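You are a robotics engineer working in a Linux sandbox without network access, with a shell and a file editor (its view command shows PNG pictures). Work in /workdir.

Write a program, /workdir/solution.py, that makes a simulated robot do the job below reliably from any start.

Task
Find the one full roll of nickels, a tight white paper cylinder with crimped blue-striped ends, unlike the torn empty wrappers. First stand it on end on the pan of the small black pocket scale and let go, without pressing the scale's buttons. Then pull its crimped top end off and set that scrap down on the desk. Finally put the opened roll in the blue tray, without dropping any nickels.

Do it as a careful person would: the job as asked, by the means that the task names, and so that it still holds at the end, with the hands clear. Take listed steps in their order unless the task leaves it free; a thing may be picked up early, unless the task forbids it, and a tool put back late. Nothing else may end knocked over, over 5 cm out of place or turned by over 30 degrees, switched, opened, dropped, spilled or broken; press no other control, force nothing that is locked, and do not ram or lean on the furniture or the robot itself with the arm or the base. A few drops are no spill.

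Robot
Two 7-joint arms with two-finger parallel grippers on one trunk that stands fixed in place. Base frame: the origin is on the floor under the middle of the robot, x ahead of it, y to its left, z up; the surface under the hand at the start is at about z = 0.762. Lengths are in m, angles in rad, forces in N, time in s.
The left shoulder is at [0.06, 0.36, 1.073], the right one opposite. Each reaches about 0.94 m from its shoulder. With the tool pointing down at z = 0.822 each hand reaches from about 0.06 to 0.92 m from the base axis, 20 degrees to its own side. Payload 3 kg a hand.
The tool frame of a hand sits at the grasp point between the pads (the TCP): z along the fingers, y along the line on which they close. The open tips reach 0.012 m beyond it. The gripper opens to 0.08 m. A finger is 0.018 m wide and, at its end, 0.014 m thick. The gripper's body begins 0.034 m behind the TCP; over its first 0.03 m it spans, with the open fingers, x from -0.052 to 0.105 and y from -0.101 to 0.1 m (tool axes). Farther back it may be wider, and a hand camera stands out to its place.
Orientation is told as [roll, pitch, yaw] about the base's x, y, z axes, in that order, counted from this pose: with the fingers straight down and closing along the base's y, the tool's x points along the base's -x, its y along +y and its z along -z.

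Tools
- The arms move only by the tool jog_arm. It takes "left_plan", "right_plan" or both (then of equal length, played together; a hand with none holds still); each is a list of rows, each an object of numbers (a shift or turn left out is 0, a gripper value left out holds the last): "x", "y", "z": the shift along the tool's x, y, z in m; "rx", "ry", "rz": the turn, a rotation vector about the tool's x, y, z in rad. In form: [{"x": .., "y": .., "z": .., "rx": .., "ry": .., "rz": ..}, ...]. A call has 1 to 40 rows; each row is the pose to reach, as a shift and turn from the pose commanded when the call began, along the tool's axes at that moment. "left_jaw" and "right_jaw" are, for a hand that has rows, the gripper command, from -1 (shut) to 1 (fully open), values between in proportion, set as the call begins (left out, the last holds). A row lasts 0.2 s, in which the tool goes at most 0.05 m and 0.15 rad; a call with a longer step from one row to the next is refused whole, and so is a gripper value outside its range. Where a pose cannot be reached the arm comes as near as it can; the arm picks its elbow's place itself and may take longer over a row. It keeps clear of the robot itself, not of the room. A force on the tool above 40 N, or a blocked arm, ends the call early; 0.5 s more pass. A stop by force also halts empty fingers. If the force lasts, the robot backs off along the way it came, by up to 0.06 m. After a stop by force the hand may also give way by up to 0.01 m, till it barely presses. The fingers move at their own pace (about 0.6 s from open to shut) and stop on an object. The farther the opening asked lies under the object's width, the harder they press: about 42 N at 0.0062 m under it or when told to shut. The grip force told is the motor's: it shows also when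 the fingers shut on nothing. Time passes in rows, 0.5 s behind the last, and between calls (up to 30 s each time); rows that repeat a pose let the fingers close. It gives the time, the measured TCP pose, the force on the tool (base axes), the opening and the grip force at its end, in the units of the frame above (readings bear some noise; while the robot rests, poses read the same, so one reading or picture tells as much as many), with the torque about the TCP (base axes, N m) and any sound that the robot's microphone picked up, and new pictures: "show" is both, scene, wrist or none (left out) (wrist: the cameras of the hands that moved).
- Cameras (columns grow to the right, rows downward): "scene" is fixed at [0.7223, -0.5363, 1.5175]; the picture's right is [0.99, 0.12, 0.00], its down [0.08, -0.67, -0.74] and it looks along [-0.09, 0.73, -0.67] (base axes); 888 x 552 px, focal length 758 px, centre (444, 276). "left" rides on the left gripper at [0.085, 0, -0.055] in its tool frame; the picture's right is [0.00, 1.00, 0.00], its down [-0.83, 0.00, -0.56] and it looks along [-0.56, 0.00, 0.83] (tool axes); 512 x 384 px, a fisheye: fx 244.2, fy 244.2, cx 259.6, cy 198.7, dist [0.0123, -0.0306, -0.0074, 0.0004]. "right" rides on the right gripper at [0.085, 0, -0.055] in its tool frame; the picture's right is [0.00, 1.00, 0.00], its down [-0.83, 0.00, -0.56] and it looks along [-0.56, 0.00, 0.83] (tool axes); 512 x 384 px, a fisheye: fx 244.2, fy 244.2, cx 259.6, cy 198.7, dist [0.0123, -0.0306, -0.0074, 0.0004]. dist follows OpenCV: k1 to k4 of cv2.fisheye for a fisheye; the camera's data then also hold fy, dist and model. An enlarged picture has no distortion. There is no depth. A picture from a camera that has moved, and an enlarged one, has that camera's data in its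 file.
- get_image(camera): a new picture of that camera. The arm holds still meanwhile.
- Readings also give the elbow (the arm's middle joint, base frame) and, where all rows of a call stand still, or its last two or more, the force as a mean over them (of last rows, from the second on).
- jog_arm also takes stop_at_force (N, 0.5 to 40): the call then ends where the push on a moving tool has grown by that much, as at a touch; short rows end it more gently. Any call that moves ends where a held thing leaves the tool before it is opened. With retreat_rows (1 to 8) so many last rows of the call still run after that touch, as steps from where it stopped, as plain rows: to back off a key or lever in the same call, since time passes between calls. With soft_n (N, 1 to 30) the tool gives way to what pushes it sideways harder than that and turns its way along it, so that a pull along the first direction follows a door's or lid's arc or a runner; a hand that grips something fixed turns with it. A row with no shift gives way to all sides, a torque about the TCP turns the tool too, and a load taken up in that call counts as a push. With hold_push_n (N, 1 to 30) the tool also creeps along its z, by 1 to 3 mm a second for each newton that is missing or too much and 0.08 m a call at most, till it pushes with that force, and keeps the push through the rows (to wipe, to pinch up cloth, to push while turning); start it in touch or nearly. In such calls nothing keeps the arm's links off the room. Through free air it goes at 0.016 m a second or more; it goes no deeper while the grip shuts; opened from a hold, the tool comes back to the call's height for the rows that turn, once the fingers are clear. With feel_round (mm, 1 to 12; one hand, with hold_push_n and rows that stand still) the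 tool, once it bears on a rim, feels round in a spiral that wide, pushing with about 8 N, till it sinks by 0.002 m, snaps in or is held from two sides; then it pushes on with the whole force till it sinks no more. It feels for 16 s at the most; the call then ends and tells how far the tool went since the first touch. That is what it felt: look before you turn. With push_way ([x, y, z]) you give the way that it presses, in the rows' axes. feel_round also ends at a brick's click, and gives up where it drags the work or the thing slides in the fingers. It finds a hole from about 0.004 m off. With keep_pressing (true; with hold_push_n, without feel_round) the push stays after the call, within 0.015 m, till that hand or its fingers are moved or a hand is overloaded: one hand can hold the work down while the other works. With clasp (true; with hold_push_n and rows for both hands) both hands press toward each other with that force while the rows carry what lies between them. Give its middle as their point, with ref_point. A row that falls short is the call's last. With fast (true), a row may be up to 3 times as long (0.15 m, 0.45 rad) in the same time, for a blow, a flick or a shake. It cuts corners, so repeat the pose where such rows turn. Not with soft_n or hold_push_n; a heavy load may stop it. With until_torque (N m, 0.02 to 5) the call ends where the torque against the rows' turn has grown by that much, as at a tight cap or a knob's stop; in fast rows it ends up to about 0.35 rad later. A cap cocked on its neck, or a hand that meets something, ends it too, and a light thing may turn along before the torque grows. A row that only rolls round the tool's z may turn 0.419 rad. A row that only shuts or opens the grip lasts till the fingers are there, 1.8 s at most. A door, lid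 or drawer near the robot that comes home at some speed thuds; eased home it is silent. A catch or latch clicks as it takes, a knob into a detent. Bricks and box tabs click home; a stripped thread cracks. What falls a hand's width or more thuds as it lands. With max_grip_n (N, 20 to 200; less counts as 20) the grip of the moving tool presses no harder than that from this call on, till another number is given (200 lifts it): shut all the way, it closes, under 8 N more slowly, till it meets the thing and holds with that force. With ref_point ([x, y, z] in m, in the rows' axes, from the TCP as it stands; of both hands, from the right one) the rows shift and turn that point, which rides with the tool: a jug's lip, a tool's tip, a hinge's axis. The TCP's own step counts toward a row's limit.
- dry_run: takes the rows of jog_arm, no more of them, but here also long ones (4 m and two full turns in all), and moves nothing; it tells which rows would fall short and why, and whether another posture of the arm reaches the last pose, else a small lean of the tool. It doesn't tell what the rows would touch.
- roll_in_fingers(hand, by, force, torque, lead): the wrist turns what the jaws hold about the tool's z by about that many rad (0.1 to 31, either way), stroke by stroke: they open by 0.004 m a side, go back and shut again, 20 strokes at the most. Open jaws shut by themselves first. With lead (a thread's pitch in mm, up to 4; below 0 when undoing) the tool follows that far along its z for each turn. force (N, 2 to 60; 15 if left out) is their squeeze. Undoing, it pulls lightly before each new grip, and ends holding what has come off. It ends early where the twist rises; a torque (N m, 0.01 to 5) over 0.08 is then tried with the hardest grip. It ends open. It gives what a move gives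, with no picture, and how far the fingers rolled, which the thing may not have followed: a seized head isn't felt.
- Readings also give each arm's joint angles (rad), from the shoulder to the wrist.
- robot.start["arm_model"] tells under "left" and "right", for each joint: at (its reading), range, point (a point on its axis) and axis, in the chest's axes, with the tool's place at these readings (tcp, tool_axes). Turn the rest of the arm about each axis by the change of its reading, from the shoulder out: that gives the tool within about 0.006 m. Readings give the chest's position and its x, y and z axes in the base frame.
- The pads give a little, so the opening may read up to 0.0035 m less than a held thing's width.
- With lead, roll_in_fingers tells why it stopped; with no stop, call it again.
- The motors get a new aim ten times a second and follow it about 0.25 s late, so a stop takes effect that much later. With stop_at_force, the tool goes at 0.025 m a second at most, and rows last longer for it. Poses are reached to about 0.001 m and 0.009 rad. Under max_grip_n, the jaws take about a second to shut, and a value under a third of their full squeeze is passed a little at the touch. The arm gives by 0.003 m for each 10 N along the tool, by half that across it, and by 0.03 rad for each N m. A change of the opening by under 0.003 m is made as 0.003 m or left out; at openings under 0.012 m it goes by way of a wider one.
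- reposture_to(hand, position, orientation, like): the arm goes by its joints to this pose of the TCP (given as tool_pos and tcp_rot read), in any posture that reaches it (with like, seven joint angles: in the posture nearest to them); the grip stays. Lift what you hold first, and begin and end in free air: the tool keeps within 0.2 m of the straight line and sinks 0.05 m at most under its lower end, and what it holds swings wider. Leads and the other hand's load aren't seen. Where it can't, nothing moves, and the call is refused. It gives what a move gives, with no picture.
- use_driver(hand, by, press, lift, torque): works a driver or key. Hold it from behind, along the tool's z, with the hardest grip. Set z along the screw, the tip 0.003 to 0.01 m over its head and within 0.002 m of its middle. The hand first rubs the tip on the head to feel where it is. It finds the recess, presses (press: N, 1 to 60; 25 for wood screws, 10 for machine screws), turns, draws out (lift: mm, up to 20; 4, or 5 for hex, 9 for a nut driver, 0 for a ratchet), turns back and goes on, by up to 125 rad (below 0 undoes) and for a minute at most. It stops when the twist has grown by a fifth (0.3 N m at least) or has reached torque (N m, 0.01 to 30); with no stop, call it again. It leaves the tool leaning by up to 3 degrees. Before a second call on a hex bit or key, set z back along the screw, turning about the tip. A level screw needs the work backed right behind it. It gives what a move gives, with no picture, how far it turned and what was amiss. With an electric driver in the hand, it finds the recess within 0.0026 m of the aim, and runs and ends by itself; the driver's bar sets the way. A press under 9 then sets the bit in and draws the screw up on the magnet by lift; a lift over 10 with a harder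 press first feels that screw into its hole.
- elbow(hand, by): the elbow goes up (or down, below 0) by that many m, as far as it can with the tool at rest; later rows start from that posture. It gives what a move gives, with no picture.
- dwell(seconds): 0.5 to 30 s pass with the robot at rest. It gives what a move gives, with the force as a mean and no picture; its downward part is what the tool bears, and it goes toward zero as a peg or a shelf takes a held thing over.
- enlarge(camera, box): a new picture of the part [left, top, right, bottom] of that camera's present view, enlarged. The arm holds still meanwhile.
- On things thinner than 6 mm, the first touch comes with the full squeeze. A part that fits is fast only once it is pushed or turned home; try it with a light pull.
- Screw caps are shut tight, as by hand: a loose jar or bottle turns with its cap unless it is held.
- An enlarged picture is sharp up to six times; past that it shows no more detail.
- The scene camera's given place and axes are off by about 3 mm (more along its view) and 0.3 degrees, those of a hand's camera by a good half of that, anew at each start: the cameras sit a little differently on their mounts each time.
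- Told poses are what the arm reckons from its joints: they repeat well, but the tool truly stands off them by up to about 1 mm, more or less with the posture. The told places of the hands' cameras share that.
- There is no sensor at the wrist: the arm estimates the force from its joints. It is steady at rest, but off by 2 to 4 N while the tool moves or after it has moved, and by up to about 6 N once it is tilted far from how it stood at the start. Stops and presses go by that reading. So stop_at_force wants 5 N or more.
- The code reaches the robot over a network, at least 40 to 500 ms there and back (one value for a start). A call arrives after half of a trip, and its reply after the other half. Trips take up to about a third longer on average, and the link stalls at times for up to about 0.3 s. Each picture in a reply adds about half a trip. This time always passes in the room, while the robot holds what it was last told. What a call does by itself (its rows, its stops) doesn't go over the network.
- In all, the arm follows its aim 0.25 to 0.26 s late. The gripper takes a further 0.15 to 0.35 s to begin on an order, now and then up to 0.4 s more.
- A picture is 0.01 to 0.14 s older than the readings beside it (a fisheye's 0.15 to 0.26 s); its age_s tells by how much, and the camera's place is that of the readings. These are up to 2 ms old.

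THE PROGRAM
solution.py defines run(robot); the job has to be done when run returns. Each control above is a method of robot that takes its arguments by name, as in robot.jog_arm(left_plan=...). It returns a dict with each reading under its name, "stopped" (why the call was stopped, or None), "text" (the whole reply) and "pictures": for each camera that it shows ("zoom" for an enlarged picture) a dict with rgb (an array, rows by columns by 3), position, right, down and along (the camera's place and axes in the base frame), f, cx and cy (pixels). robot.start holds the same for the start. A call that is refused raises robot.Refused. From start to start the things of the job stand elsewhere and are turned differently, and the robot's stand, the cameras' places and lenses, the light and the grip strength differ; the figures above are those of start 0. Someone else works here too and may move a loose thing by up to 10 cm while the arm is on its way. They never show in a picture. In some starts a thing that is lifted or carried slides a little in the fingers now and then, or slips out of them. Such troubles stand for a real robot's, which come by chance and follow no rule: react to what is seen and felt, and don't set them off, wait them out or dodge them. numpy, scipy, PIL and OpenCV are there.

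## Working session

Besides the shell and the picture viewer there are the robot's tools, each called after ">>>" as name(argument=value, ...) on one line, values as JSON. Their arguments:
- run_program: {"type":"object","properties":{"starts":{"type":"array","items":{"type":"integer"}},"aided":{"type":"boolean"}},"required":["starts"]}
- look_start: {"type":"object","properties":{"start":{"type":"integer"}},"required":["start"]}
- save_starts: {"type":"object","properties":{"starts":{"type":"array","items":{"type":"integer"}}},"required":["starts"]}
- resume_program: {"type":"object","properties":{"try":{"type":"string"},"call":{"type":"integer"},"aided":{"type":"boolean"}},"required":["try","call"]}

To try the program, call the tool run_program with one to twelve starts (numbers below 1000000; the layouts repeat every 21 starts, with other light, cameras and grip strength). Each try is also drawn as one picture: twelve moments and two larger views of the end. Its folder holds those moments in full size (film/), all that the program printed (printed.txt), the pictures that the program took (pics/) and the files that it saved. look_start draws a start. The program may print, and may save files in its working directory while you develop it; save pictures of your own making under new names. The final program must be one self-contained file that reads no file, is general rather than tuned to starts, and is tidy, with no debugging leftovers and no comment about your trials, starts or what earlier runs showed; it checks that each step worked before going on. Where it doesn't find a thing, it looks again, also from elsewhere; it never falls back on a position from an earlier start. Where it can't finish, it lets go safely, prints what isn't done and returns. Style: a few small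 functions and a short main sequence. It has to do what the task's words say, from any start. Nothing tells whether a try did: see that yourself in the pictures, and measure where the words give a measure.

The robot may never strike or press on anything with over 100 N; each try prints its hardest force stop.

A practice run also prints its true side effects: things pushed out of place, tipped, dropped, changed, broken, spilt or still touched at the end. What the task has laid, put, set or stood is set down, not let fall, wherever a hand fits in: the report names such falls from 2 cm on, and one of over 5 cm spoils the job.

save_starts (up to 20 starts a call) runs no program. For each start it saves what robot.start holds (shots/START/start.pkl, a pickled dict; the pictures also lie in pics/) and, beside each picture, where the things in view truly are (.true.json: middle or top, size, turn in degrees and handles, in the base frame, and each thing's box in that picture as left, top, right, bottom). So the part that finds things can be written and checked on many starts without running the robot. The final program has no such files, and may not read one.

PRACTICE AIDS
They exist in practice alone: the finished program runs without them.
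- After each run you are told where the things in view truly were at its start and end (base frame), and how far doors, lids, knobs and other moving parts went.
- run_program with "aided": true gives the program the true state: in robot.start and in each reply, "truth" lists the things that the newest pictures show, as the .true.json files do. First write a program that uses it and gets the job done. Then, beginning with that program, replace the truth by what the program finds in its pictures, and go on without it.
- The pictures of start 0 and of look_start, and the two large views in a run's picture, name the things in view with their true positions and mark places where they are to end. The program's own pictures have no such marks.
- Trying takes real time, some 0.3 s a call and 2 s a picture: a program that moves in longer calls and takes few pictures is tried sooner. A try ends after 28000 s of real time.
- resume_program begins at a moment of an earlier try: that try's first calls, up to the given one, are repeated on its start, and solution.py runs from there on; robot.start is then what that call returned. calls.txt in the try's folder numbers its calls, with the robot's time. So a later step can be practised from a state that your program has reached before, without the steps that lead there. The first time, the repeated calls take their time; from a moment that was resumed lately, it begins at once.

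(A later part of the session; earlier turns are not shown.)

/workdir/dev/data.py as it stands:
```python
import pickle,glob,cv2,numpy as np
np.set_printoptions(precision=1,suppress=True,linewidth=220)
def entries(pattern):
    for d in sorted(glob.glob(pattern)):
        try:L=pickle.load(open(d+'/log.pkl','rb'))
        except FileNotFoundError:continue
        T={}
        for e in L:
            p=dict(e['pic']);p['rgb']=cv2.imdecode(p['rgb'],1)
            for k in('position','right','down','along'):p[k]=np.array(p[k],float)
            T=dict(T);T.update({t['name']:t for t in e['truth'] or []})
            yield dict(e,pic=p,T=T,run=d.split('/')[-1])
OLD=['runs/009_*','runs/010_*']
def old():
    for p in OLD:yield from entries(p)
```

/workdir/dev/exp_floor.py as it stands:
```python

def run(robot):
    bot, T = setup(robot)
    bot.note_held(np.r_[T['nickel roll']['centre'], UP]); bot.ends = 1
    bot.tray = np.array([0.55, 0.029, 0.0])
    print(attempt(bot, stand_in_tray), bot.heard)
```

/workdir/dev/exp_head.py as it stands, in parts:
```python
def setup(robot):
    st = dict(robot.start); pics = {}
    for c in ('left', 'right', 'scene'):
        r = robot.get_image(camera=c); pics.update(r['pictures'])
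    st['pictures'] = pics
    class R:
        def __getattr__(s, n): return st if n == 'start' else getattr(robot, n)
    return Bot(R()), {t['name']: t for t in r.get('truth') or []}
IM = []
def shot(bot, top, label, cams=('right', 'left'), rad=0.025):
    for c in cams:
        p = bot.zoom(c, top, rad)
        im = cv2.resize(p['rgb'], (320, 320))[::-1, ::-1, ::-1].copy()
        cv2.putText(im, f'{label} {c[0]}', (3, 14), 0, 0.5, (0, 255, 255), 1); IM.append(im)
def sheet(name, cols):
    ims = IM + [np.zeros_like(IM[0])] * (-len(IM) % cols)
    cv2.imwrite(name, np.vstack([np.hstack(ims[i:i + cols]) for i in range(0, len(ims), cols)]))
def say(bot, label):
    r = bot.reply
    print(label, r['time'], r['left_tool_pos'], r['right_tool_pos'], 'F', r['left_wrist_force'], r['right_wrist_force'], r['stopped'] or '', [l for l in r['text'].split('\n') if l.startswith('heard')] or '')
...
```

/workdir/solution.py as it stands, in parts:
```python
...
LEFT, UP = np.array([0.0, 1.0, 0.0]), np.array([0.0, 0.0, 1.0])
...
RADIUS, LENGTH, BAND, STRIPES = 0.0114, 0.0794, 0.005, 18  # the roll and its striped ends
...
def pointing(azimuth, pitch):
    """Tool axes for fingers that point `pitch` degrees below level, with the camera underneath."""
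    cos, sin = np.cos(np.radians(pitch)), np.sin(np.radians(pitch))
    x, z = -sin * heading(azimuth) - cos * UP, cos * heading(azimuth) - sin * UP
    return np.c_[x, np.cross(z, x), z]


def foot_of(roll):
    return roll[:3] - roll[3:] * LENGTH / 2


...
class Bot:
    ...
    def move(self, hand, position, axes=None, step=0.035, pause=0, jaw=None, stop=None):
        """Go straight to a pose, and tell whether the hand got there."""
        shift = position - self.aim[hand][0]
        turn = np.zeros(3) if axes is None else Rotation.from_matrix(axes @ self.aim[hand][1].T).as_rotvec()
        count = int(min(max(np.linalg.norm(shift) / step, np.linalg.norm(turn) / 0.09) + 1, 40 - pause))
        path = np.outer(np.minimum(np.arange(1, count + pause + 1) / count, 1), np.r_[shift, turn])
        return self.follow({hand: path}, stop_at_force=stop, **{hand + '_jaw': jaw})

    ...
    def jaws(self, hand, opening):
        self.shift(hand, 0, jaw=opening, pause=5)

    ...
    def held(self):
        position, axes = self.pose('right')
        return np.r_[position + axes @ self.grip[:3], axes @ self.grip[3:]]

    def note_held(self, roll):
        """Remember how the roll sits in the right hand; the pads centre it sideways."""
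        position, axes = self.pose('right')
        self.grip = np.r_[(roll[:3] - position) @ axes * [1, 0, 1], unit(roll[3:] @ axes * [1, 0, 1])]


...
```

View /tmp/s.png

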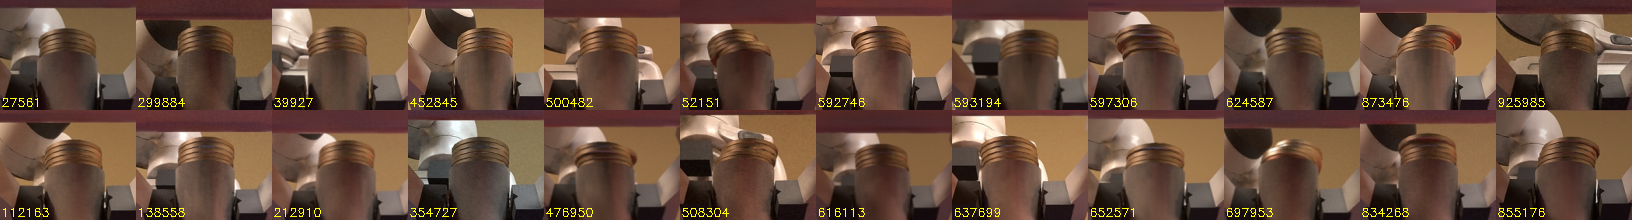

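```bash
cd /workdir && for f in exp_slot exp_side exp_twist exp_re exp_free; do echo "== $f"; diff dev/main_v5.py dev/$f.py | grep '^>' | head -32 | cut -c1-190; done 2>&1 | head -150
```

```text
== exp_slot
> IM = []
> def shot(bot, top, label, cams=('right', 'left'), rad=0.02, size=200):
>     for c in cams:
>         p = bot.zoom(c, top, rad)
>         im = cv2.resize(p['rgb'], (size, size), interpolation=cv2.INTER_AREA)[::-1, ::-1, ::-1].copy()
>         cv2.putText(im, f'{label} {c[0]}', (3, 14), 0, 0.5, (0, 255, 255), 1); IM.append(im)
>     cv2.imwrite('steps.png', np.hstack(IM))
> def run(robot):
>     bot = Bot(robot)
>     attempt(bot, stand_on_scale)
>     hold_roll(bot)
>     place = hover(bot, bot.tray, TRAY_RIM + 0.012, 90, tray_again)
>     measure_grip(bot)
>     touch_down(bot, 'right', *upright_pose(bot, place, TRAY_FLOOR, 90))
>     pinch = roll[:3] + (LENGTH / 2 + 0.0085) * roll[3:] + 0.0035 * LEFT
>     bot.jaws('right', -0.1)
>     c = [np.array(t['centre']) for t in robot.get_image(camera='right')['truth'] if t['name'] == 'nickel roll'][0]
>     ok = bot.move('right', np.r_[bot.aim['right'][0][0], c[1] - 0.001, c[2] + 0.0267 + 0.0025], step=0.004, stop=8)
>     bot.jaws('right', -1); gap = bot.reply['right_finger_gap']
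>     bot.shift('right', 0.001 * UP)
>     bot.move('left', pinch + 0.02 * roll[3:], step=0.002, pause=4)
>     top = c + 0.034 * UP
>     shot(bot, top, '', cams=('right',))
>     bot.shift('left', -0.05 * bot.aim['left'][1][:, 2], step=0.02)
>     bot.shift('left', 0.2 * LEFT + 0.05 * UP)
>     release(bot, 'right')
>     bot.move('right', top + 0.07 * UP + 0.07 * LEFT, pointing(90, 90))
>     shot(bot, top, '', cams=('right',), rad=0.024)
>     print(rise, bot.heard, ok, gap)
== exp_side
>     bot, T = setup(robot)
>     tcp, A = bot.pose('right')
>     top = tcp + 0.010 * UP + 0.003 * LEFT
>     bot.move('left', top + 0.12 * LEFT + 0.10 * UP)
>     for az in (-45, -10):
>         ok = bot.move('left', top - 0.13 * heading(az) + 0.04 * UP, pointing(az, 34)); say(bot, ok)
>         p = bot.zoom('left', top, 0.028); im = p['rgb'][..., ::-1].copy()
>         for sy in (-1, 1):
>             P = np.array([tcp + A @ [x, sy * 0.01165, z] for x, z in ((-0.009, -0.012), (-0.009, 0.012), (0.009, 0.012), (0.009, -0.012))])
>             cv2.polylines(im, [np.int32(np.stack(pixels(p, P), -1))], True, (0, 255, 0), 1)
>         IM.append(cv2.resize(im, (520, 520))[::-1, ::-1])
>     print(T.get('nickel roll'), T.keys())
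>     sheet('steps.png', 2)
== exp_twist
> def turn_about(bot, hand, point, vec, n):
>     p, A = bot.aim[hand]
>     path = []
>     for k in range(1, n + 1):
>         R = Rotation.from_rotvec(np.asarray(vec) * k / n)
>         path.append(np.r_[point + R.apply(p - point) - p, R.as_rotvec()])
>     return bot.follow({hand: np.array(path)})
>     bot, T = setup(robot)
>     c = np.array(T['nickel roll']['centre']); rim = c + 0.0267 * UP
>     shot(bot, rim + 0.01 * UP, 'popped', cams=('right',))
>     bot.shift('left', -0.0115 * UP, step=0.002); release(bot, 'left')
>     bot.shift('right', -0.028 * UP, step=0.006); bot.shift('right', -0.012 * UP, step=0.001, stop=5)
>     bot.jaws('right', 0.4); bot.shift('right', -0.06 * bot.aim['right'][1][:, 2], step=0.012)
>     bot.shift('right', -0.09 * LEFT)
>     T = {t['name']: t for t in robot.get_image(camera='right')['truth']}
>     c = np.array(T['nickel roll']['centre']); rim = c + 0.0267 * UP; print(T['nickel roll'], T['crimped wrapper end'])
>     cap = np.array(T['crimped wrapper end']['centre'])
>     A = pointing(-90, 90); g = np.r_[cap[:2], rim[2] + 0.013 + 0.005]
>     bot.move('left', g + 0.04 * UP, A, jaw=0.0); bot.move('left', g, A, step=0.005); bot.jaws('left', -1); say(bot, 'pinched')
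>     print(bot.reply['left_finger_gap'])
>     def peek(label):
>         bot.shift('left', 0.009 * UP, step=0.002, pause=2); shot(bot, rim + 0.01 * UP, label, cams=('right',), rad=0.022); bot.shift('left', -0.009 * UP, step=0.002)
>     bot.shift('left', 0.003 * UP, step=0.002); peek('loose')
>     print(turn_about(bot, 'left', rim, UP * 0.8, 8)); print(turn_about(bot, 'left', rim, -UP * 0.8, 8)); peek('twist 45')
>     print(turn_about(bot, 'left', rim, UP * 1.6, 16)); print(turn_about(bot, 'left', rim, -UP * 1.6, 16)); peek('twist 90')
>     bot.shift('left', 0.004 * UP, step=0.002)
>     for a in (0.2, 0.4):
>         print(turn_about(bot, 'left', rim + 0.0135 * UP, [-a, 0, 0], 8)); shot(bot, rim + 0.01 * UP, f'tilt {a}', cams=('right',), rad=0.022); turn_about(bot, 'left', rim + 0.0135 * UP, [a
>     bot.shift('left', 0.005 * UP, step=0.002); shot(bot, rim + 0.01 * UP, 'after', cams=('right',), rad=0.022)
>     bot.shift('left', 0.008 * UP, step=0.002); shot(bot, rim + 0.01 * UP, 'off', cams=('right',), rad=0.022)
>     sheet('steps.png', 4)
== exp_re
>     bot, T = setup(robot)
>     top = bot.pose('left')[0] - 0.024 * UP - 0.0035 * LEFT
>     at = 0.011
>     for to in (0.013, 0.0145, 0.017, 0.012, 0.010, 0.017):
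>         bot.shift('left', (to - at) * UP, step=0.001, pause=3); at = to
>         say(bot, to); shot(bot, top, to, rad=0.02)
>     IM[:] = [cv2.resize(i, (240, 240), interpolation=cv2.INTER_AREA) for i in IM[::2] + IM[1::2]]
>     sheet('steps.png', 6)
== exp_free
> IM = []
> def shot(bot, top, label, cams=('right', 'left'), rad=0.02, size=200):
>     for c in cams:
>         p = bot.zoom(c, top, rad)
>         im = cv2.resize(p['rgb'], (size, size), interpolation=cv2.INTER_AREA)[::-1, ::-1, ::-1].copy()
>         cv2.putText(im, f'{label} {c[0]}', (3, 14), 0, 0.5, (0, 255, 255), 1); IM.append(im)
>     cv2.imwrite('steps.png', np.hstack(IM))
> def run(robot):
>     bot = Bot(robot)
>     attempt(bot, stand_on_scale)
>     hold_roll(bot)
>     place = hover(bot, bot.tray, TRAY_RIM + 0.012, 90, tray_again)
>     measure_grip(bot)
>     touch_down(bot, 'right', *upright_pose(bot, place, TRAY_FLOOR, 90))
>     bot.jaws('right', 0.2)
>     bot.move('left', pinch + 0.02 * roll[3:], step=0.002, pause=4)
>     top = roll[:3] + 0.032 * UP
>     shot(bot, top, '', cams=('right',))
>     bot.shift('left', -0.05 * bot.aim['left'][1][:, 2], step=0.02)
>     bot.move('left', top + 0.08 * UP + 0.06 * LEFT, pointing(-90, 70))
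>     shot(bot, top, '', cams=('left',))
>     print(rise, bot.heard)
```

```bash
cd /workdir && diff dev/main_v7.py dev/exp_floor.py; sed -n 50,72p runs/064_start52151/calls.txt; cat runs/065_start697953/pics/077_zoom.json | head -c 900; ls runs/065_start697953 runs/065_start697953/film
```

```text
1,588d0
< """Weigh a roll of nickels, pull its crimped end off and stand it in the blue tray.
< 
< The right hand holds the roll upright throughout; the left hand looks on and pulls the end off.
< Things are found by fitting their shapes to the pictures. A roll is six numbers: its centre and
< the unit vector to its top. The place of the pan or the tray is (x, y, yaw).
< """
< import cv2
< import numpy as np
< from scipy.spatial.transform import Rotation
< 
< HANDS = ('left', 'right')
< LEFT, UP = np.array([0.0, 1.0, 0.0]), np.array([0.0, 0.0, 1.0])
< RIGHT_SHOULDER = np.array([0.06, -0.36])
< HANDY = np.array([0.5, 0.2, 0.762])  # where the left hand works with ease
< DESK, TRAY_FLOOR, TRAY_RIM, PAN = 0.762, 0.767, 0.790, 0.780  # heights
< RADIUS, LENGTH, BAND, STRIPES = 0.0114, 0.0794, 0.005, 18  # the roll and its striped ends
< BUTTON = (-0.072, 0.028)  # the scale's green button, from the middle of its pan
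< STANDPOINTS = {'left': ((0.50, 0.30, 72), (0.46, 0.16, 88), (0.58, 0.16, 72), (0.44, 0.34, 88)),  # x, y, pitch
<                'right': ((0.50, -0.18, 72), (0.46, -0.10, 88), (0.62, -0.10, 72), (0.60, -0.32, 72))}
< TRIES = 5
< RANDOM = np.random.default_rng(0)
< 
< 
< class Setback(Exception):
<     """A step did not work and may be tried again."""
< 
< 
< # ---------------------------------------------------------------- geometry
< 
< def unit(v):
<     return v / np.maximum(np.linalg.norm(v, axis=-1, keepdims=True), 1e-9)
< 
< 
< def apart(a, b):
<     return np.linalg.norm(a[:2] - b[:2])
< 
< 
< def heading(azimuth):
<     return np.array([np.cos(np.radians(azimuth)), np.sin(np.radians(azimuth)), 0.0])
< 
< 
< def outward(point):
<     """Azimuth in degrees from the right shoulder to a point."""
<     x, y = point[:2] - RIGHT_SHOULDER
<     return np.degrees(np.arctan2(y, x))
< 
< 
< def pointing(azimuth, pitch):
<     """Tool axes for fingers that point `pitch` degrees below level, with the camera underneath."""
<     cos, sin = np.cos(np.radians(pitch)), np.sin(np.radians(pitch))
<     x, z = -sin * heading(azimuth) - cos * UP, cos * heading(azimuth) - sin * UP
<     return np.c_[x, np.cross(z, x), z]
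< 
< 
< def foot_of(roll):
<     return roll[:3] - roll[3:] * LENGTH / 2
< 
< 
< def lean_of(roll):
<     return np.degrees(np.arccos(np.clip(roll[5], -1, 1)))
< 
< 
< def grid(xs, ys, z):
<     return np.stack(np.broadcast_arrays(xs[:, None], ys, z), -1)
< 
< 
< def placed(places, points):
<     """Points given in a flat thing's own frame, for each of its places."""
<     points = np.asarray(points)
<     flat = places[:, :1] + 1j * places[:, 1:2] + np.exp(1j * places[:, 2:]) * (points[:, 0] + 1j * points[:, 1])
<     return np.stack(np.broadcast_arrays(flat.real, flat.imag, points[:, 2]), -1)
< 
< 
< def border(half_x, half_y, z):
<     return [(half_x * a, half_y * b, z)
<             for s in np.linspace(-0.8, 0.8, 6) for a, b in ((s, -1), (s, 1), (-1, s), (1, s))]
< 
< 
< # ---------------------------------------------------------------- the robot
< 
< class Bot:
<     """The robot in base-frame terms, with what is known of the roll and the tray."""
< 
<     def __init__(self, robot):
<         self.robot, self.reply = robot, robot.start
<         self.aim = {hand: self.pose(hand) for hand in HANDS}
<         self.views = {name: (picture, self.aim.get(name)) for name, picture in robot.start['pictures'].items()}
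<         self.heard = ''
<         self.tray = None
<         self.standing = None  # the roll where it last stood
<         self.grip = None  # the roll in the right tool's frame
<         self.ends = 2  # the striped ends that the roll has
<         self.pinch_height = 0.005  # of the left grasp point above the roll's top
< 
<     def pose(self, hand):
<         axes = Rotation.from_euler('xyz', self.reply[hand + '_tcp_rot']).as_matrix() @ np.diag([-1.0, 1.0, -1.0])
<         return np.array(self.reply[hand + '_tool_pos']), axes
< 
<     def holds(self, hand):
<         return self.reply[hand + '_grip_force'] > 8 and 0.012 < self.reply[hand + '_finger_gap'] < 0.028
< 
<     def tension(self):
<         return (self.reply['right_wrist_force'][2] - self.reply['left_wrist_force'][2]) / 2
< 
<     def follow(self, paths, **options):
<         """Take hands through rows of base-frame shifts and turns; tell whether they got to the end."""
<         for hand, path in paths.items():
<             origin, axes = self.aim[hand]
<             rows = (path.reshape(-1, 3) @ axes).reshape(-1, 6).tolist()
<             options[hand + '_plan'] = [dict(zip(('x', 'y', 'z', 'rx', 'ry', 'rz'), row)) for row in rows]
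<         self.reply = self.robot.jog_arm(**{key: value for key, value in options.items() if value is not None})
<         self.heard += ''.join(line for line in self.reply['text'].splitlines() if line.startswith('heard'))
<         for hand, path in paths.items():
<             origin, axes = self.aim[hand]
<             self.aim[hand] = origin + path[-1, :3], Rotation.from_rotvec(path[-1, 3:]).as_matrix() @ axes
<         short = max(np.linalg.norm(self.pose(hand)[0] - self.aim[hand][0]) for hand in paths)
<         if self.reply['stopped'] or short > 0.008:
<             self.aim = {hand: self.pose(hand) for hand in HANDS}
<             return False
<         return True
< 
<     def move(self, hand, position, axes=None, step=0.035, pause=0, jaw=None, stop=None):
<         """Go straight to a pose, and tell whether the hand got there."""
<         shift = position - self.aim[hand][0]
<         turn = np.zeros(3) if axes is None else Rotation.from_matrix(axes @ self.aim[hand][1].T).as_rotvec()
<         count = int(min(max(np.linalg.norm(shift) / step, np.linalg.norm(turn) / 0.09) + 1, 40 - pause))
<         path = np.outer(np.minimum(np.arange(1, count + pause + 1) / count, 1), np.r_[shift, turn])
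<         return self.follow({hand: path}, stop_at_force=stop, **{hand + '_jaw': jaw})
< 
<     def shift(self, hand, by, **options):
<         return self.move(hand, self.aim[hand][0] + by, **options)
< 
<     def jaws(self, hand, opening):
<         self.shift(hand, 0, jaw=opening, pause=5)
< 
<     def look(self, camera):
<         return prepared(self.robot.get_image(camera=camera)['pictures'][camera])
< 
<     def camera(self, name):
<         """A camera's data at the present pose, without taking a picture."""
<         picture, then = self.views[name]
<         if then is None:
<             return picture
<         position, axes = self.pose(name)
<         turn = axes @ then[1].T
<         return dict(picture, position=position + turn @ (picture['position'] - then[0]),
<                     **{key: turn @ picture[key] for key in ('right', 'down', 'along')})
< 
<     def zoom(self, name, point, radius):
<         """An enlarged picture of a ball round a point, or None if that is out of view."""
<         camera = self.camera(name)
<         size = np.array(camera['rgb'].shape[1::-1])
<         middle = np.ravel(pixels(camera, point[None]))
<         half = camera['f'] * np.arctan(radius / np.linalg.norm(point - camera['position']))
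<         if (middle < 0).any() or (middle > size).any():
<             return None
<         box = np.r_[np.maximum(middle - half, 0), np.minimum(middle + half, size)].astype(int).tolist()
<         return prepared(self.robot.enlarge(camera=name, box=box)['pictures']['zoom'])
< 
<     def held(self):
<         position, axes = self.pose('right')
<         return np.r_[position + axes @ self.grip[:3], axes @ self.grip[3:]]
< 
<     def note_held(self, roll):
<         """Remember how the roll sits in the right hand; the pads centre it sideways."""
<         position, axes = self.pose('right')
<         self.grip = np.r_[(roll[:3] - position) @ axes * [1, 0, 1], unit(roll[3:] @ axes * [1, 0, 1])]
< 
< 
< # ---------------------------------------------------------------- seeing
< 
< def prepared(picture):
<     """Add logarithmic colours, balanced so that the brightest things in the picture are white."""
<     log = np.log(cv2.GaussianBlur(np.float32(picture['rgb']), (0, 0), 0.7) + 10)
<     unclipped = log[log.max(-1) <= max(np.log(260), np.median(log.max(-1)))]
<     white = np.median(unclipped[unclipped[:, 1] >= np.percentile(unclipped[:, 1], 95)], axis=0)
<     return dict(picture, log=log - white)
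< 
< 
< def pixels(picture, points):
<     """Where points show in a picture; those behind the gripper's body or fingers fall far outside."""
<     axes = np.float32([picture['right'], picture['down'], picture['along']])
<     x, y, z = np.moveaxis(np.float32(points - picture['position']) @ axes.T, -1, 0)
<     if picture.get('model') == 'fisheye':
<         off_axis = np.maximum(np.hypot(x, y), 1e-9)
<         angle = np.minimum(np.arctan2(off_axis, z), 1.4)
<         scale = angle * np.polyval(np.float32([*picture['dist'][::-1], 1]), angle ** 2) / off_axis
<     else:
<         scale = 1 / np.maximum(z, 1e-4)
<     hidden = (y > 0.78 * z) | (y > 0.25 * z) & (y < 0.55 * z) & picture.get('between_fingers', False)
<     scale = picture['f'] * np.where(hidden, 1e4, scale)
<     return np.float32(picture['cx'] + x * scale), np.float32(picture['cy'] + y * scale)
< 
< 
< def colours(picture, points):
<     """Logarithmic colours at a table of points, NaN where they are out of sight."""
<     return cv2.remap(picture['log'], *pixels(picture, points), cv2.INTER_LINEAR, borderValue=(np.nan,) * 3)
< 
< 
< def soft(contrast, scale):
<     return np.nan_to_num(np.tanh(contrast / scale))
< 
< 
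< def blue(seen):
<     return np.clip(np.nan_to_num(seen[..., 2] - seen[..., 0] - 0.2) / 0.25, 0, 1)
< 
< 
< def green(seen):
<     return np.clip(np.nan_to_num(seen[..., 1] - np.maximum(seen[..., 0], seen[..., 2])) / 0.12, 0, 1)
< 
< 
< def climb(score, start, spread, rounds):
<     """Maximise score(guesses, tolerance) by the cross-entropy method, with a shrinking tolerance."""
<     mean, cover = start, np.diag(np.square(spread))
<     for k in range(rounds):
<         guesses = RANDOM.multivariate_normal(mean, cover, 400, method='eigh')
<         scores = score(guesses, 0.003 * 0.8 ** k)
<         best = guesses[np.argsort(-scores)[:30]]
<         mean, cover = best.mean(0), 0.8 * np.cov(best.T) + 0.3 * cover
<     return mean, scores.max()
< 
< 
< def on_roll(picture, rolls, along, across, front):
<     """Colours at points along each roll's axis, across it and toward the camera."""
<     centres, axes = rolls[:, :3], unit(rolls[:, 3:])
<     side = unit(np.cross(axes, picture['position'] - centres))
<     local = np.stack(np.broadcast_arrays(along[:, None], across, front), -1)
<     points = centres[:, None] + local.reshape(-1, 3) @ np.stack([axes, side, np.cross(side, axes)], 1)
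<     return colours(picture, points).reshape(len(rolls), *local.shape)
< 
< 
< def roll_outline(picture, rolls, margin):
<     """How sharply both long sides stand out, and how mottled the paper and the ground beside it are."""
<     across = np.array([-RADIUS - margin, RADIUS + margin, -RADIUS + margin, RADIUS - margin])
<     seen = on_roll(picture, rolls, np.linspace(-0.036, 0.036, 16), across, 0)
<     outside, inside = seen[:, :, :2], seen[:, :, 2:]
<     sharp = np.sqrt(soft(np.linalg.norm(outside - inside, axis=-1), 0.6).mean(1).prod(1))
<     mottled = sum(np.linalg.norm(part.std((1, 2)), axis=-1) for part in (outside[:, :8], inside[:, 3:-3]))
<     return sharp, np.tanh(np.nan_to_num(mottled, nan=9) / 0.8)
< 
< 
< def roll_bands(picture, rolls, margin):
<     """How purely striped the foot and the top are, and how much darker than the paper between."""
<     turn = np.linspace(-2.5, 2.5, 20, endpoint=False) * 2 * np.pi / STRIPES
<     inset = np.array([BAND / 2, BAND - min(margin, 0.002), BAND + margin, 0.014])
<     along = np.r_[inset - LENGTH / 2, LENGTH / 2 - inset]
<     rings = on_roll(picture, rolls, along, RADIUS * np.sin(turn), RADIUS * np.cos(turn))[..., 0].reshape(-1, 2, 4, 20)
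<     purity = np.nan_to_num(np.abs(rings @ np.exp(1j * STRIPES * turn)) / 10 / (np.sqrt(2) * rings.std(-1) + 0.05))
<     level = rings.mean(-1)
<     return purity[..., :3] @ [0.5, 0.5, -0.5], soft(level[..., 3] - level[..., 0], 0.3).mean(1)
< 
< 
< def fit_roll(picture, guess, ends, lean):
<     """The roll near a guess, or None unless it shows its outline and so many striped ends."""
<     finest = 1.3 * np.linalg.norm(guess[:3] - picture['position']) / picture['f']
< 
<     def score(rolls, tolerance):
<         margin = max(tolerance, finest)
<         stripes, dark = roll_bands(picture, rolls, margin)
<         sharp = roll_outline(picture, rolls, margin)[0]
<         return sharp + np.maximum(stripes, 0.3).mean(1) + 0.5 * dark * (tolerance > 0.0015)
< 
<     for shift in (0.006, 0.003, 0.012):
<         roll = climb(score, guess, np.repeat([shift, lean], 3), 18)[0]
<         roll = np.r_[roll[:3], unit(roll[3:])]
<         stripes = roll_bands(picture, roll[None], finest)[0][0]
<         if stripes[:ends].min() > 0.42 and roll_outline(picture, roll[None], finest + 0.0003)[0][0] > 0.28:
<             return roll
<     return None
< 
< 
< def close_look(bot, camera, guess, ends, between_fingers=False, lean=0.07):
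<     picture = bot.zoom(camera, guess[:3], 0.06)
<     return picture and fit_roll(dict(picture, between_fingers=between_fingers), guess, ends, lean)
< 
< 
< def spot_roll(bot, camera):
<     """The roll where it last stood, or else a plain standing cylinder that proves to have its stripes."""
<     roll = None if bot.standing is None else close_look(bot, camera, bot.standing, bot.ends)
<     if roll is not None:
<         return roll
<     picture = bot.look(camera)
<     centres = grid(np.arange(0.35, 1.0, 0.003), np.arange(-0.55, 0.55, 0.003), DESK + LENGTH / 2).reshape(-1, 3)
<     rolls = np.c_[centres, np.tile(UP, (len(centres), 1))]
<     scores = np.concatenate([np.subtract(*roll_outline(picture, part, 0.004)) for part in np.array_split(rolls, 20)])
<     for _ in range(4):
<         guess = rolls[scores.argmax()]
<         roll = close_look(bot, camera, guess, bot.ends)
<         if roll is not None:
<             return roll
<         scores[np.linalg.norm(centres - guess[:3], axis=1) < 0.025] = -np.inf
<     return None
< 
< 
< def tray_score(picture, places, tolerance):
<     """A blue rectangle of the tray's size."""
<     inside, outside, floor = (blue(colours(picture, placed(places, border(0.063 + grow, 0.048 + grow, TRAY_RIM))))
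<                               for grow in (-0.003 - tolerance, 0.003 + tolerance, -0.025))
<     return 0.8 * (inside * (1 - outside)).mean(1) + 0.2 * floor.mean(1)
< 
< 
< def scale_score(picture, places, tolerance):
<     """A green button, a bright display and a square pan that is brighter than the case round it."""
<     def seen(points):
<         return colours(picture, placed(places, points))
< 
<     button = green(seen([(BUTTON[0] + a, BUTTON[1] + b, 0.775) for a in (-0.003, 0.003) for b in (-0.004, 0.004)]))
<     display, before, behind = (seen([(a, b, 0.774) for b in (-0.015, 0, 0.015)])[..., 1]
<                                for a in (-0.054, -0.064, -0.044))
<     pan, case = (seen(border(half, half, PAN))[..., 1] for half in (0.032 - tolerance, 0.036))
<     marks = button, soft(display - np.maximum(before, behind), 0.3), soft(pan - case, 0.3)
<     return sum(mark.mean(1) for mark in marks) / 3
< 
< 
< def fit_flat(picture, score, colour, mark, least):
<     """The place of a flat thing that shows a colour at a mark of its own, or None."""
<     points = grid(np.arange(0.3, 1.0, 0.002), np.arange(-0.55, 0.55, 0.002), PAN)
<     spots = points[cv2.blur(colour(colours(picture, points)), (3, 3)) > 0.5]
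<     if not len(spots):
<         return None
<     places = np.c_[RANDOM.choice(spots, 20000)[:, :2], RANDOM.uniform(-np.pi, np.pi, 20000)]
<     places[:, :2] = placed(places, [(-mark[0], -mark[1], 0)])[:, 0, :2]
<     start = places[score(picture, places, 0.004).argmax()]
<     place, best = climb(lambda guesses, tolerance: score(picture, guesses, tolerance), start, [0.004, 0.004, 0.08], 8)
<     return place if best > least else None
< 
< 
< def spot_tray(bot, camera):
<     return fit_flat(bot.look(camera), tray_score, blue, (0, 0), 0.62)
< 
< 
< def spot_scale(bot, camera):
<     return fit_flat(bot.look(camera), scale_score, green, BUTTON, 0.75)
< 
< 
< def cluttered(picture, points):
<     """Which of a table of points on the desk show anything but bare wood."""
<     seen = colours(picture, points)
<     edges = cv2.morphologyEx(seen, cv2.MORPH_GRADIENT, np.ones((3, 3))).max(-1)
<     return (edges > 0.45) | (seen[..., 0] - seen[..., 1] > 0.65) | (blue(seen) > 0.5) | np.isnan(seen[..., 0])
< 
< 
< def spot_bare_desk(bot, camera):
<     """A point of bare wood to the left of the held roll, with room for the hand behind it."""
<     points = grid(np.arange(0.36, 0.74, 0.004), np.arange(-0.3, 0.56, 0.004), DESK)
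<     free = cv2.dilate(np.uint8(cluttered(bot.look(camera), points)), np.ones((21, 48)), anchor=(12, 10)) == 0
<     distance = np.linalg.norm(points - HANDY, axis=-1)
<     free &= (points[..., 1] > bot.held()[1] + 0.13) & (distance < 0.2)
<     return points[free][distance[free].argmin()] if free.any() else None
< 
< 
< def bare_floor(picture, tray):
<     """The tray's middle or, if something lies there, a clear place beside it."""
<     places = tray + np.array([0 * UP] + [0.026 * heading(azimuth) for azimuth in range(180, 361, 45)])
<     foot = [radius * heading(azimuth) + TRAY_FLOOR * UP for radius in (0.007, 0.014) for azimuth in range(0, 360, 30)]
<     clear = blue(colours(picture, placed(places, foot))).mean(1)
<     return places[np.argmax(clear > clear.max() - 0.04)]
< 
< 
< def cameras(bot, hand, first):
<     """Cameras to look with: the first ones as they stand, then a hand's from one standpoint after another."""
<     yield from first
<     for x, y, pitch in STANDPOINTS[hand]:
<         bot.move(hand, np.array([x, y, 1.04]), pointing(0, pitch))
<         yield from (hand, 'scene')
< 
< 
< def find(bot, what, spot, hand, first=()):
<     for camera in cameras(bot, hand, first):
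<         found = spot(bot, camera)
<         if found is not None:
<             return found
<     raise Setback(f'the {what} was not found')
< 
< 
< def find_roll(bot):
<     bot.standing = find(bot, 'standing roll', spot_roll, 'right', () if bot.standing is None else HANDS[::-1])
<     return bot.standing
< 
< 
< def scale_again(bot):
<     return find(bot, 'scale', spot_scale, 'left', ['right'])
< 
< 
< def tray_again(bot):
<     if bot.holds('right'):
<         bot.move('left', foot_of(bot.held()) + 0.14 * LEFT + 0.17 * UP, pointing(-90, 60))
<     bot.tray = find(bot, 'tray', spot_tray, 'left', ['left'])
<     return bot.tray
< 
< 
< # ---------------------------------------------------------------- handling
< 
< def release(bot, hand):
<     """Open the fingers, draw them back along their length and lift the hand clear."""
<     bot.jaws(hand, 0.4)
<     bot.shift(hand, -0.06 * bot.aim[hand][1][:, 2], step=0.012)
<     bot.shift(hand, 0.06 * UP, step=0.02)
< 
< 
< def touch_down(bot, hand, position, axes):
<     """Lower the load gently until it meets the ground near the given pose."""
<     bot.move(hand, position + 0.007 * UP, axes, step=0.008)
<     for _ in range(3):
<         bot.move(hand, position - 0.012 * UP, axes, step=0.001, stop=5)
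<         if bot.reply['stopped'] and bot.pose(hand)[0][2] < position[2] + 0.005 and bot.holds(hand):
<             return
<     bot.shift(hand, 0.05 * UP, step=0.012)
<     raise Setback(f'the {hand} hand felt no ground where it should')
< 
< 
< def reach_round(bot, roll, pitch, height):
<     """Bring the open fingers round the standing roll, looking at it anew on the way."""
<     azimuth = outward(roll)
<     axes = pointing(azimuth, pitch)
<     for back in (0.13, 0.06, 0):
<         grip = foot_of(roll) + height * roll[3:] - 0.006 * heading(azimuth)
<         if not bot.move('right', grip - back * axes[:, 2], axes, step=0.035 if back else 0.015, jaw=0.5):
<             raise Setback('the roll is out of reach')
<         seen = close_look(bot, 'right', roll, bot.ends if back else 1)
<         if seen is None or (not back and apart(seen, roll) > 0.008):
<             raise Setback('the roll is no longer where it was')
<         if back:
<             roll = seen if lean_of(seen) > 2.5 else np.r_[seen[:3], UP]
<     return roll
< 
< 
< def hold_roll(bot, pitch=40, height=0.050):
<     """Have the roll in the right hand, gripped so high above its foot."""
<     if bot.holds('right'):
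<         return
<     roll = reach_round(bot, find_roll(bot), pitch, height)
<     bot.jaws('right', -1)
<     bot.note_held(roll)
<     bot.shift('right', 0.035 * UP, step=0.012)
<     check_grip(bot)
< 
< 
< def check_grip(bot):
<     """Make sure that the roll is still held, and take note if it has slid in the fingers."""
<     roll = bot.held()
<     seen = close_look(bot, 'right', roll, 1, between_fingers=True, lean=0.1) if bot.holds('right') else None
<     if seen is None:
<         raise Setback('the roll is not seen in the fingers')
<     turned = np.linalg.norm(seen[3:] - roll[3:]) > 0.12
<     if turned or abs(foot_of(seen)[2] - foot_of(roll)[2]) > 0.002:
<         axis = seen[3:] if turned else roll[3:]
<         bot.note_held(np.r_[foot_of(seen) + axis * LENGTH / 2, axis])
< 
< 
< def upright_pose(bot, place, level, azimuth):
<     """The right hand's pose that has the held roll upright with its foot at a place and level."""
<     pitch = np.degrees(np.arctan2(-bot.grip[5], -bot.grip[3]))
<     axes = pointing(azimuth, np.clip(pitch, 38, 65))
<     return np.r_[place[:2], level] - axes @ foot_of(bot.grip), axes
< 
< 
< def hover(bot, place, level, azimuth, look_again):
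<     """Carry the roll over a place, until a fresh look agrees that the place is still there."""
<     for _ in range(TRIES):
<         arrived = bot.move('right', *upright_pose(bot, place, level, azimuth), step=0.018)
<         check_grip(bot)
<         if not arrived:
<             raise Setback('the way is blocked or out of reach')
<         aimed, place = place, look_again(bot)
<         if apart(place, aimed) < 0.015:
<             return place
<     raise Setback('the place keeps changing')
< 
< 
< def stand_down(bot, place, level, azimuth):
<     touch_down(bot, 'right', *upright_pose(bot, place, level, azimuth))
<     bot.standing = bot.held()
<     release(bot, 'right')
< 
< 
< def measure_grip(bot):
<     """Place the held roll with both hands' cameras; tell whether it sits well for opening."""
<     bot.move('left', foot_of(bot.held()) + 0.07 * LEFT + 0.11 * UP, pointing(-90, 43), jaw=0.2)
<     by_left = close_look(bot, 'left', bot.held(), 2)
<     by_right = None if by_left is None else close_look(bot, 'right', by_left, 1, between_fingers=True, lean=0)
<     if by_right is None:
<         raise Setback('the top of the roll cannot be made out')
<     bot.note_held((by_left + by_right) / 2)
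<     roll = bot.held()
<     return lean_of(roll) < 5 and 0.043 < bot.pose('right')[0][2] - foot_of(roll)[2] < 0.056
< 
< 
< def draw_loose(bot, pinch, axis):
<     """Draw the pinched end up until it is heard or felt to come loose; return how far, or None."""
<     slack = bot.tension()
<     for rise in (0.011, 0.0125, 0.014):
<         drawn = bot.holds('left') and bot.move('left', pinch + rise * axis, step=0.001, stop=18) and bot.holds('left')
<         if 'pop' in bot.heard or (drawn and bot.tension() < slack + 4):
<             return rise
<         if not drawn:
<             break
<     return None
< 
< 
< def pinch_and_pull(bot):
<     """Pinch the roll's top with the left finger tips and pull it clear; tell whether it came off.
< 
<     Both hands sink as the end comes free, so that the bared coins settle softly on the roll.
<     """
<     roll = bot.held()
<     pinch = roll[:3] + (LENGTH / 2 + bot.pinch_height) * roll[3:] + 0.0035 * LEFT
<     if bot.move('left', pinch + 0.03 * LEFT, step=0.015) and bot.move('left', pinch, step=0.005, stop=8):
<         bot.jaws('left', -1)
<     rise = draw_loose(bot, pinch, roll[3:])
<     if rise is None:
<         return False
<     sink, parted, down = np.array([0.036, 0.062, 0.097]), np.array([0.011, 0.021, 0.022]), np.r_[-UP, 0, 0, 0]
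<     bot.follow({'left': np.outer(sink, down), 'right': np.outer(sink + parted - rise, down)})
<     return True
< 
< 
< # ---------------------------------------------------------------- the job
< 
< def stand_on_scale(bot):
<     pan = find(bot, 'scale', spot_scale, 'left')
<     if bot.tray is None:
<         bot.tray = find(bot, 'tray', spot_tray, 'right')
<     hold_roll(bot, pitch=50, height=0.053)
<     azimuth = outward(pan)
<     pan = hover(bot, pan, PAN + 0.03, azimuth, scale_again)
<     stand_down(bot, pan, PAN - 0.002, azimuth)
<     if apart(find_roll(bot), scale_again(bot)) > 0.025:
<         raise Setback('the roll is not on the pan')
< 
< 
< def pull_end_off(bot):
<     hold_roll(bot)
<     hover(bot, bot.tray, TRAY_RIM + 0.15, 90, tray_again)
<     if not measure_grip(bot):
<         stand_on_scale(bot)
<         raise Setback('the roll needs a fresh grip')
<     if not pinch_and_pull(bot):
<         bot.pinch_height += 0.003 if bot.reply['stopped'] or bot.holds('left') else -0.003
<         release(bot, 'left')
<         raise Setback('the end did not come off')
<     bot.ends = 1
<     bot.shift('left', -0.05 * bot.aim['left'][1][:, 2], step=0.008)
< 
< 
< def set_scrap_down(bot):
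<     if not bot.holds('left'):
<         raise Setback('the scrap is neither in the fingers nor seen on the desk')
<     spot = find(bot, 'bare desk', spot_bare_desk, 'left')
<     axes = pointing(-90, 60)
<     bot.move('left', spot + 0.12 * UP, axes)
<     bot.move('left', spot + 0.04 * UP, axes, step=0.02)
<     touch_down(bot, 'left', spot + 0.024 * UP, axes)
<     release(bot, 'left')
<     near = np.arange(-0.024, 0.025, 0.004)
<     if cluttered(bot.look('left'), spot + grid(near, near, 0)).mean() < 0.1:
<         raise Setback('the scrap is not seen on the desk')
< 
< 
< def stand_in_tray(bot):
<     if bot.holds('right'):
<         tray = hover(bot, bot.tray, TRAY_RIM + 0.012, 90, tray_again)
<         stand_down(bot, bare_floor(bot.look('left'), tray), TRAY_FLOOR, 90)
<     if apart(find_roll(bot), tray_again(bot)) > 0.04:
<         hold_roll(bot)
<         raise Setback('the roll is not in the tray')
< 
< 
< def attempt(bot, step):
<     """Try a step a few times; return None once it has worked, else the last reason why not."""
<     for _ in range(TRIES):
<         try:
<             return step(bot)
<         except (Setback, bot.robot.Refused) as setback:
<             reason = str(setback)
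<         for hand in HANDS:
<             if not bot.holds(hand) and bot.aim[hand][0][2] < 0.9:
<                 release(bot, hand)
<     return reason
< 
< 
< def let_go(bot):
<     """Lower whatever is still held until it rests, and leave it there."""
<     for hand in HANDS:
<         if bot.holds(hand):
<             bot.move(hand, np.r_[bot.aim[hand][0][:2], DESK], step=0.005, stop=9)
<             release(bot, hand)
< 
591,599c3,6
<     bot = Bot(robot)
<     steps = [stand_on_scale, pull_end_off, set_scrap_down, stand_in_tray]
<     for done, step in enumerate(steps):
<         reason = attempt(bot, step)
<         if reason:
<             let_go(bot)
<             print('Not done:', ', '.join(rest.__name__.replace('_', ' ') for rest in steps[done:]), '-', reason)
<             return
<     print('All steps taken, but something was heard to fall.' if 'thud' in bot.heard else 'Done.')
---
>     bot, T = setup(robot)
>     bot.note_held(np.r_[T['nickel roll']['centre'], UP]); bot.ends = 1
>     bot.tray = np.array([0.55, 0.029, 0.0])
>     print(attempt(bot, stand_in_tray), bot.heard)
50 76.9 s jog_arm
51 77.2 s get_image
52 81.7 s jog_arm
53 83.2 s jog_arm
54 84.3 s jog_arm
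55 88.3 s jog_arm
56 90.8 s jog_arm
57 92.5 s jog_arm
58 93.9 s jog_arm
59 94.1 s get_image
60 95.4 s jog_arm
61 95.7 s enlarge
62 97.9 s jog_arm
63 98.3 s get_image
64 98.8 s get_image
65 100.5 s jog_arm
66 103.5 s jog_arm
67 105.8 s jog_arm
68 107.6 s jog_arm
69 109.1 s jog_arm
70 109.3 s enlarge
71 109.8 s get_image
{"position": [0.5595, -0.2948, 0.8221], "right": [-1.0, 0.0026, -0.0032], "down": [-0.0028, 0.1285, 0.9917], "along": [0.0029, 0.9917, -0.1285], "f": 326.2, "cx": 260.3, "cy": 111.5, "age_s": 0.185}runs/065_start697953:
calls.txt
film
film.png
pics
printed.txt
solution.py

runs/065_start697953/film:
00_0s.png
01_11s.png
02_17s.png
03_29s.png
04_40s.png
05_53s.png
06_58s.png
07_70s.png
08_85s.png
09_96s.png
10_101s.png
11_113s.png
```

```bash
cd /workdir && wc -l dev/exp_head.py dev/cat.py && cat dev/exp_head.py dev/cat.py | cut -c1-200
```

```text
  33 dev/exp_head.py
   3 dev/cat.py
  36 total

def setup(robot):
    st = dict(robot.start); pics = {}
    for c in ('left', 'right', 'scene'):
        r = robot.get_image(camera=c); pics.update(r['pictures'])
    st['pictures'] = pics
    class R:
        def __getattr__(s, n): return st if n == 'start' else getattr(robot, n)
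    return Bot(R()), {t['name']: t for t in r.get('truth') or []}
IM = []
def shot(bot, top, label, cams=('right', 'left'), rad=0.025):
    for c in cams:
        p = bot.zoom(c, top, rad)
        im = cv2.resize(p['rgb'], (320, 320))[::-1, ::-1, ::-1].copy()
        cv2.putText(im, f'{label} {c[0]}', (3, 14), 0, 0.5, (0, 255, 255), 1); IM.append(im)
def sheet(name, cols):
    ims = IM + [np.zeros_like(IM[0])] * (-len(IM) % cols)
    cv2.imwrite(name, np.vstack([np.hstack(ims[i:i + cols]) for i in range(0, len(ims), cols)]))
def say(bot, label):
    r = bot.reply
    print(label, r['time'], r['left_tool_pos'], r['right_tool_pos'], 'F', r['left_wrist_force'], r['right_wrist_force'], r['stopped'] or '', [l for l in r['text'].split('\n') if l.startswith('heard')]
def quick(r, top):
    for c in ('right', 'left'):
        p = r['pictures'][c]; u, v = np.ravel(pixels(p, top[None])).astype(int); h = int(p['f'] * 0.025 / np.linalg.norm(top - p['position']))
        im = cv2.resize(np.ascontiguousarray(p['rgb'][max(v - h, 0):v + h, u - h:u + h]), (320, 320), interpolation=cv2.INTER_CUBIC)[::-1, ::-1, ::-1].copy()
        cv2.putText(im, f"{c} {p.get('age_s')}", (3, 14), 0, 0.5, (0, 255, 255), 1); IM.append(im)
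def rows(bot, hand, shifts):
    F = bot.aim[hand][1]
    return [dict(zip('xyz', (F.T @ np.asarray(s, float)).tolist())) for s in shifts]
def both(bot, L, R, **k):
    r = bot.robot.jog_arm(left_plan=rows(bot, 'left', L), right_plan=rows(bot, 'right', R), **k); bot.reply = r
    for h, s in (('left', L), ('right', R)): bot.aim[h] = (bot.aim[h][0] + s[-1], bot.aim[h][1])
    return r
import sys,cv2,numpy as np,glob
fs=sorted(f for a in sys.argv[1:] for f in glob.glob(f'/workdir/runs/{a}*/steps.png'))
cv2.imwrite('/tmp/s.png',np.vstack([cv2.imread(f) for f in fs]))
```

```bash
cd /workdir && cat > dev/mk.py <<'E'
# builds solution.py from a main file (without its run) + exp_head + an experiment
import sys
main=open(sys.argv[1]).read().split('\ndef run(robot):')[0]
open('/workdir/solution.py','w').write(main+open('/workdir/dev/exp_head.py').read()+'\n'+open(sys.argv[2]).read())
E
cat > dev/exp_sq.py <<'E'
def run(robot):
    bot, T = setup(robot)
    bot.note_held(np.r_[T['nickel roll']['centre'], UP]); bot.ends = 1
    roll = bot.held(); foot = foot_of(roll); top = foot + 0.072 * UP
    print(roll, bot.grip)
    axes = pointing(-90, 15)
    at = foot + 0.0765 * UP
    print(bot.move('left', at + 0.10 * LEFT + 0.03 * UP, axes, jaw=0.3)); say(bot, 'near')
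    print(bot.move('left', at + 0.04 * LEFT, step=0.015))
    shot(bot, top, 'before')
    print(bot.move('left', at + 0.003 * LEFT, step=0.005, stop=8)); say(bot, 'round')
    shot(bot, top, 'round', cams=('right',))
    bot.jaws('left', 0.024 / 0.04 - 1); say(bot, 'shut'); print(bot.reply['left_finger_gap'], bot.reply['left_grip_force'])
    shot(bot, top, 'shut', cams=('right',))
    bot.jaws('left', -0.1)
    bot.move('left', at + 0.04 * LEFT, step=0.008)
    shot(bot, top, 'after x')
    bot.jaws('left', -0.95)
    print(bot.move('left', at + (0.012 + RADIUS + 0.001) * LEFT, step=0.002, stop=8)); say(bot, 'pushed')
    shot(bot, top, 'pushed', cams=('right',))
    bot.move('left', at + 0.05 * LEFT, step=0.008, jaw=None)
    bot.jaws('left', 0.3)
    shot(bot, top, 'after y')
    IM[:] = [cv2.resize(i, (185, 185), interpolation=cv2.INTER_AREA) for i in IM]
    sheet('steps.png', 9)
E
python3 dev/mk.py dev/main_v7.py dev/exp_sq.py && python3 -c "import ast;ast.parse(open('solution.py').read())"
```

```text
(no output)
```

>>> resume_program(try="065_start697953", call=59, aided=true)

```text
start 697953: the program ran to its end; ended at 123 s after 22 calls; force stops 0; side effects: roll is still touched; rollcoin was dropped, not set down; rollcoin was dropped, not set down; rollcoin was dropped, not set down; rollcoin was dropped, not set down; picture: runs/066_start697953/film.png
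truly, at the start (base frame, m): nickel roll middle [0.873, -0.057, 0.803], turned -90.0 degrees; scale pan top [0.75, 0.17, 0.78], turned -90.0 degrees; coin tray middle [0.557, -0.195, 0.776], turned -73.0 degrees; nickel middle [0.65, -0.31, 0.763], turned -80.0 degrees; nickel middle [0.65, -0.377, 0.763], turned -100.0 degrees; nickel middle [0.648, -0.251, 0.763], turned -90.0 degrees; nickel middle [0.649, -0.4, 0.763], turned -75.0 degrees; small loupe lens middle [0.713, -0.328, 0.771], turned to -0.0 degrees (shut 0.0, open -170.0); folding loupe middle [0.72, -0.319, 0.771], turned -90.0 degrees; nickel middle [0.649, -0.423, 0.763], turned -85.0 degrees; large loupe lens middle [0.734, -0.287, 0.771], turned to -145.0 degrees (shut 0.0, open -170.0); nickel middle [0.651, -0.187, 0.763], turned -10.0 degrees; nickel middle [0.653, -0.478, 0.763], turned -90.0 degrees; nickel middle [0.649, -0.163, 0.763], turned -5.0 degrees; nickel middle [0.653, -0.501, 0.763], turned -110.0 degrees; nickel middle [0.648, -0.136, 0.763], turned -12.0 degrees
truly, at the end (base frame, m): nickel roll middle [0.553, -0.197, 0.875], turned -22.0 degrees; scale pan top [0.75, 0.17, 0.78], turned -90.0 degrees; coin tray middle [0.557, -0.195, 0.776], turned -72.0 degrees; nickel middle [0.651, -0.187, 0.763], turned -10.0 degrees; nickel middle [0.649, -0.163, 0.763], turned -5.0 degrees; nickel middle [0.648, -0.251, 0.763], turned -90.0 degrees; nickel middle [0.648, -0.136, 0.763], turned -12.0 degrees; nickel middle [0.646, -0.11, 0.763], turned -20.0 degrees; nickel middle [0.644, -0.086, 0.763], turned -15.0 degrees; nickel middle [0.65, -0.31, 0.763], turned -80.0 degrees; large loupe lens middle [0.734, -0.287, 0.771], turned to -145.0 degrees (shut 0.0, open -170.0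); scale tare button middle [0.678, 0.142, 0.775], slid to -0.0 (shut 0.0, open 0.002); torn coin wrapper middle [0.87, -0.309, 0.791], turned -90.0 degrees; torn coin wrapper middle [0.892, -0.192, 0.772], turned -90.0 degrees; torn coin wrapper middle [0.913, -0.193, 0.797], turned -84.0 degrees; crimped wrapper end middle [0.499, 0.205, 0.767], turned -22.0 degrees
truly, parts that move: small loupe lens turns from 0 (shut) to -170 (open) degrees: -0 at the start, -0 to -0 on the way, -0 at the end; large loupe lens turns from 0 (shut) to -170 (open) degrees: -145 at the start, -145 to -145 on the way, -145 at the end; coin case lid turns from 0 (shut) to 105 (open) degrees: -0 at the start, -0 to -0 on the way, -0 at the end; focus ring turns from 0 (shut) to 180 (open) degrees: 0 at the start, 0 to 0 on the way, 0 at the end; scale power button slides from 0 (shut) to 2 (open) mm: -0 at the start, -0 to -0 on the way, -0 at the end; scale pan slides from 0 (shut) to 3 (open) mm: 0 at the start, 0 to 2.9 on the way, 0 at the end; scale tare button slides from 0 (shut) to 2 (open) mm: -0 at the start, -0 to -0 on the way, -0 at the end; microscope power button slides from 0 (shut) to 2 (open) mm: -0 at the start, -0 to -0 on the way, -0 at the end
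[ 5.53489812e-01 -1.97001463e-01  8.74998413e-01  3.23936553e-03
 -9.67794382e-06  9.99994753e-01] [ 0.00263615  0.          0.00801628 -0.76174752  0.         -0.647874  ]
True
near 100.1 [0.552, -0.0978, 0.9435] [0.5534, -0.2012, 0.8824] F [0.9, 0.9, 0.6] [0.9, 0.5, -1.8]  
True
True
round 105.0 [0.5527, -0.1938, 0.9132] [0.5534, -0.2015, 0.8822] F [0.9, 0.1, -0.9] [0.3, 1.4, -2.7]  
shut 107.8 [0.5526, -0.1938, 0.9132] [0.5534, -0.2014, 0.8823] F [0.9, 0.4, -1.0] [0.2, 1.7, -2.3]  ['heard: thud, thud']
0.0244 0.1
True
pushed 117.6 [0.5523, -0.1728, 0.9132] [0.5535, -0.2014, 0.8823] F [0.6, 1.4, 0.0] [-0.8, 1.7, -2.2]
```

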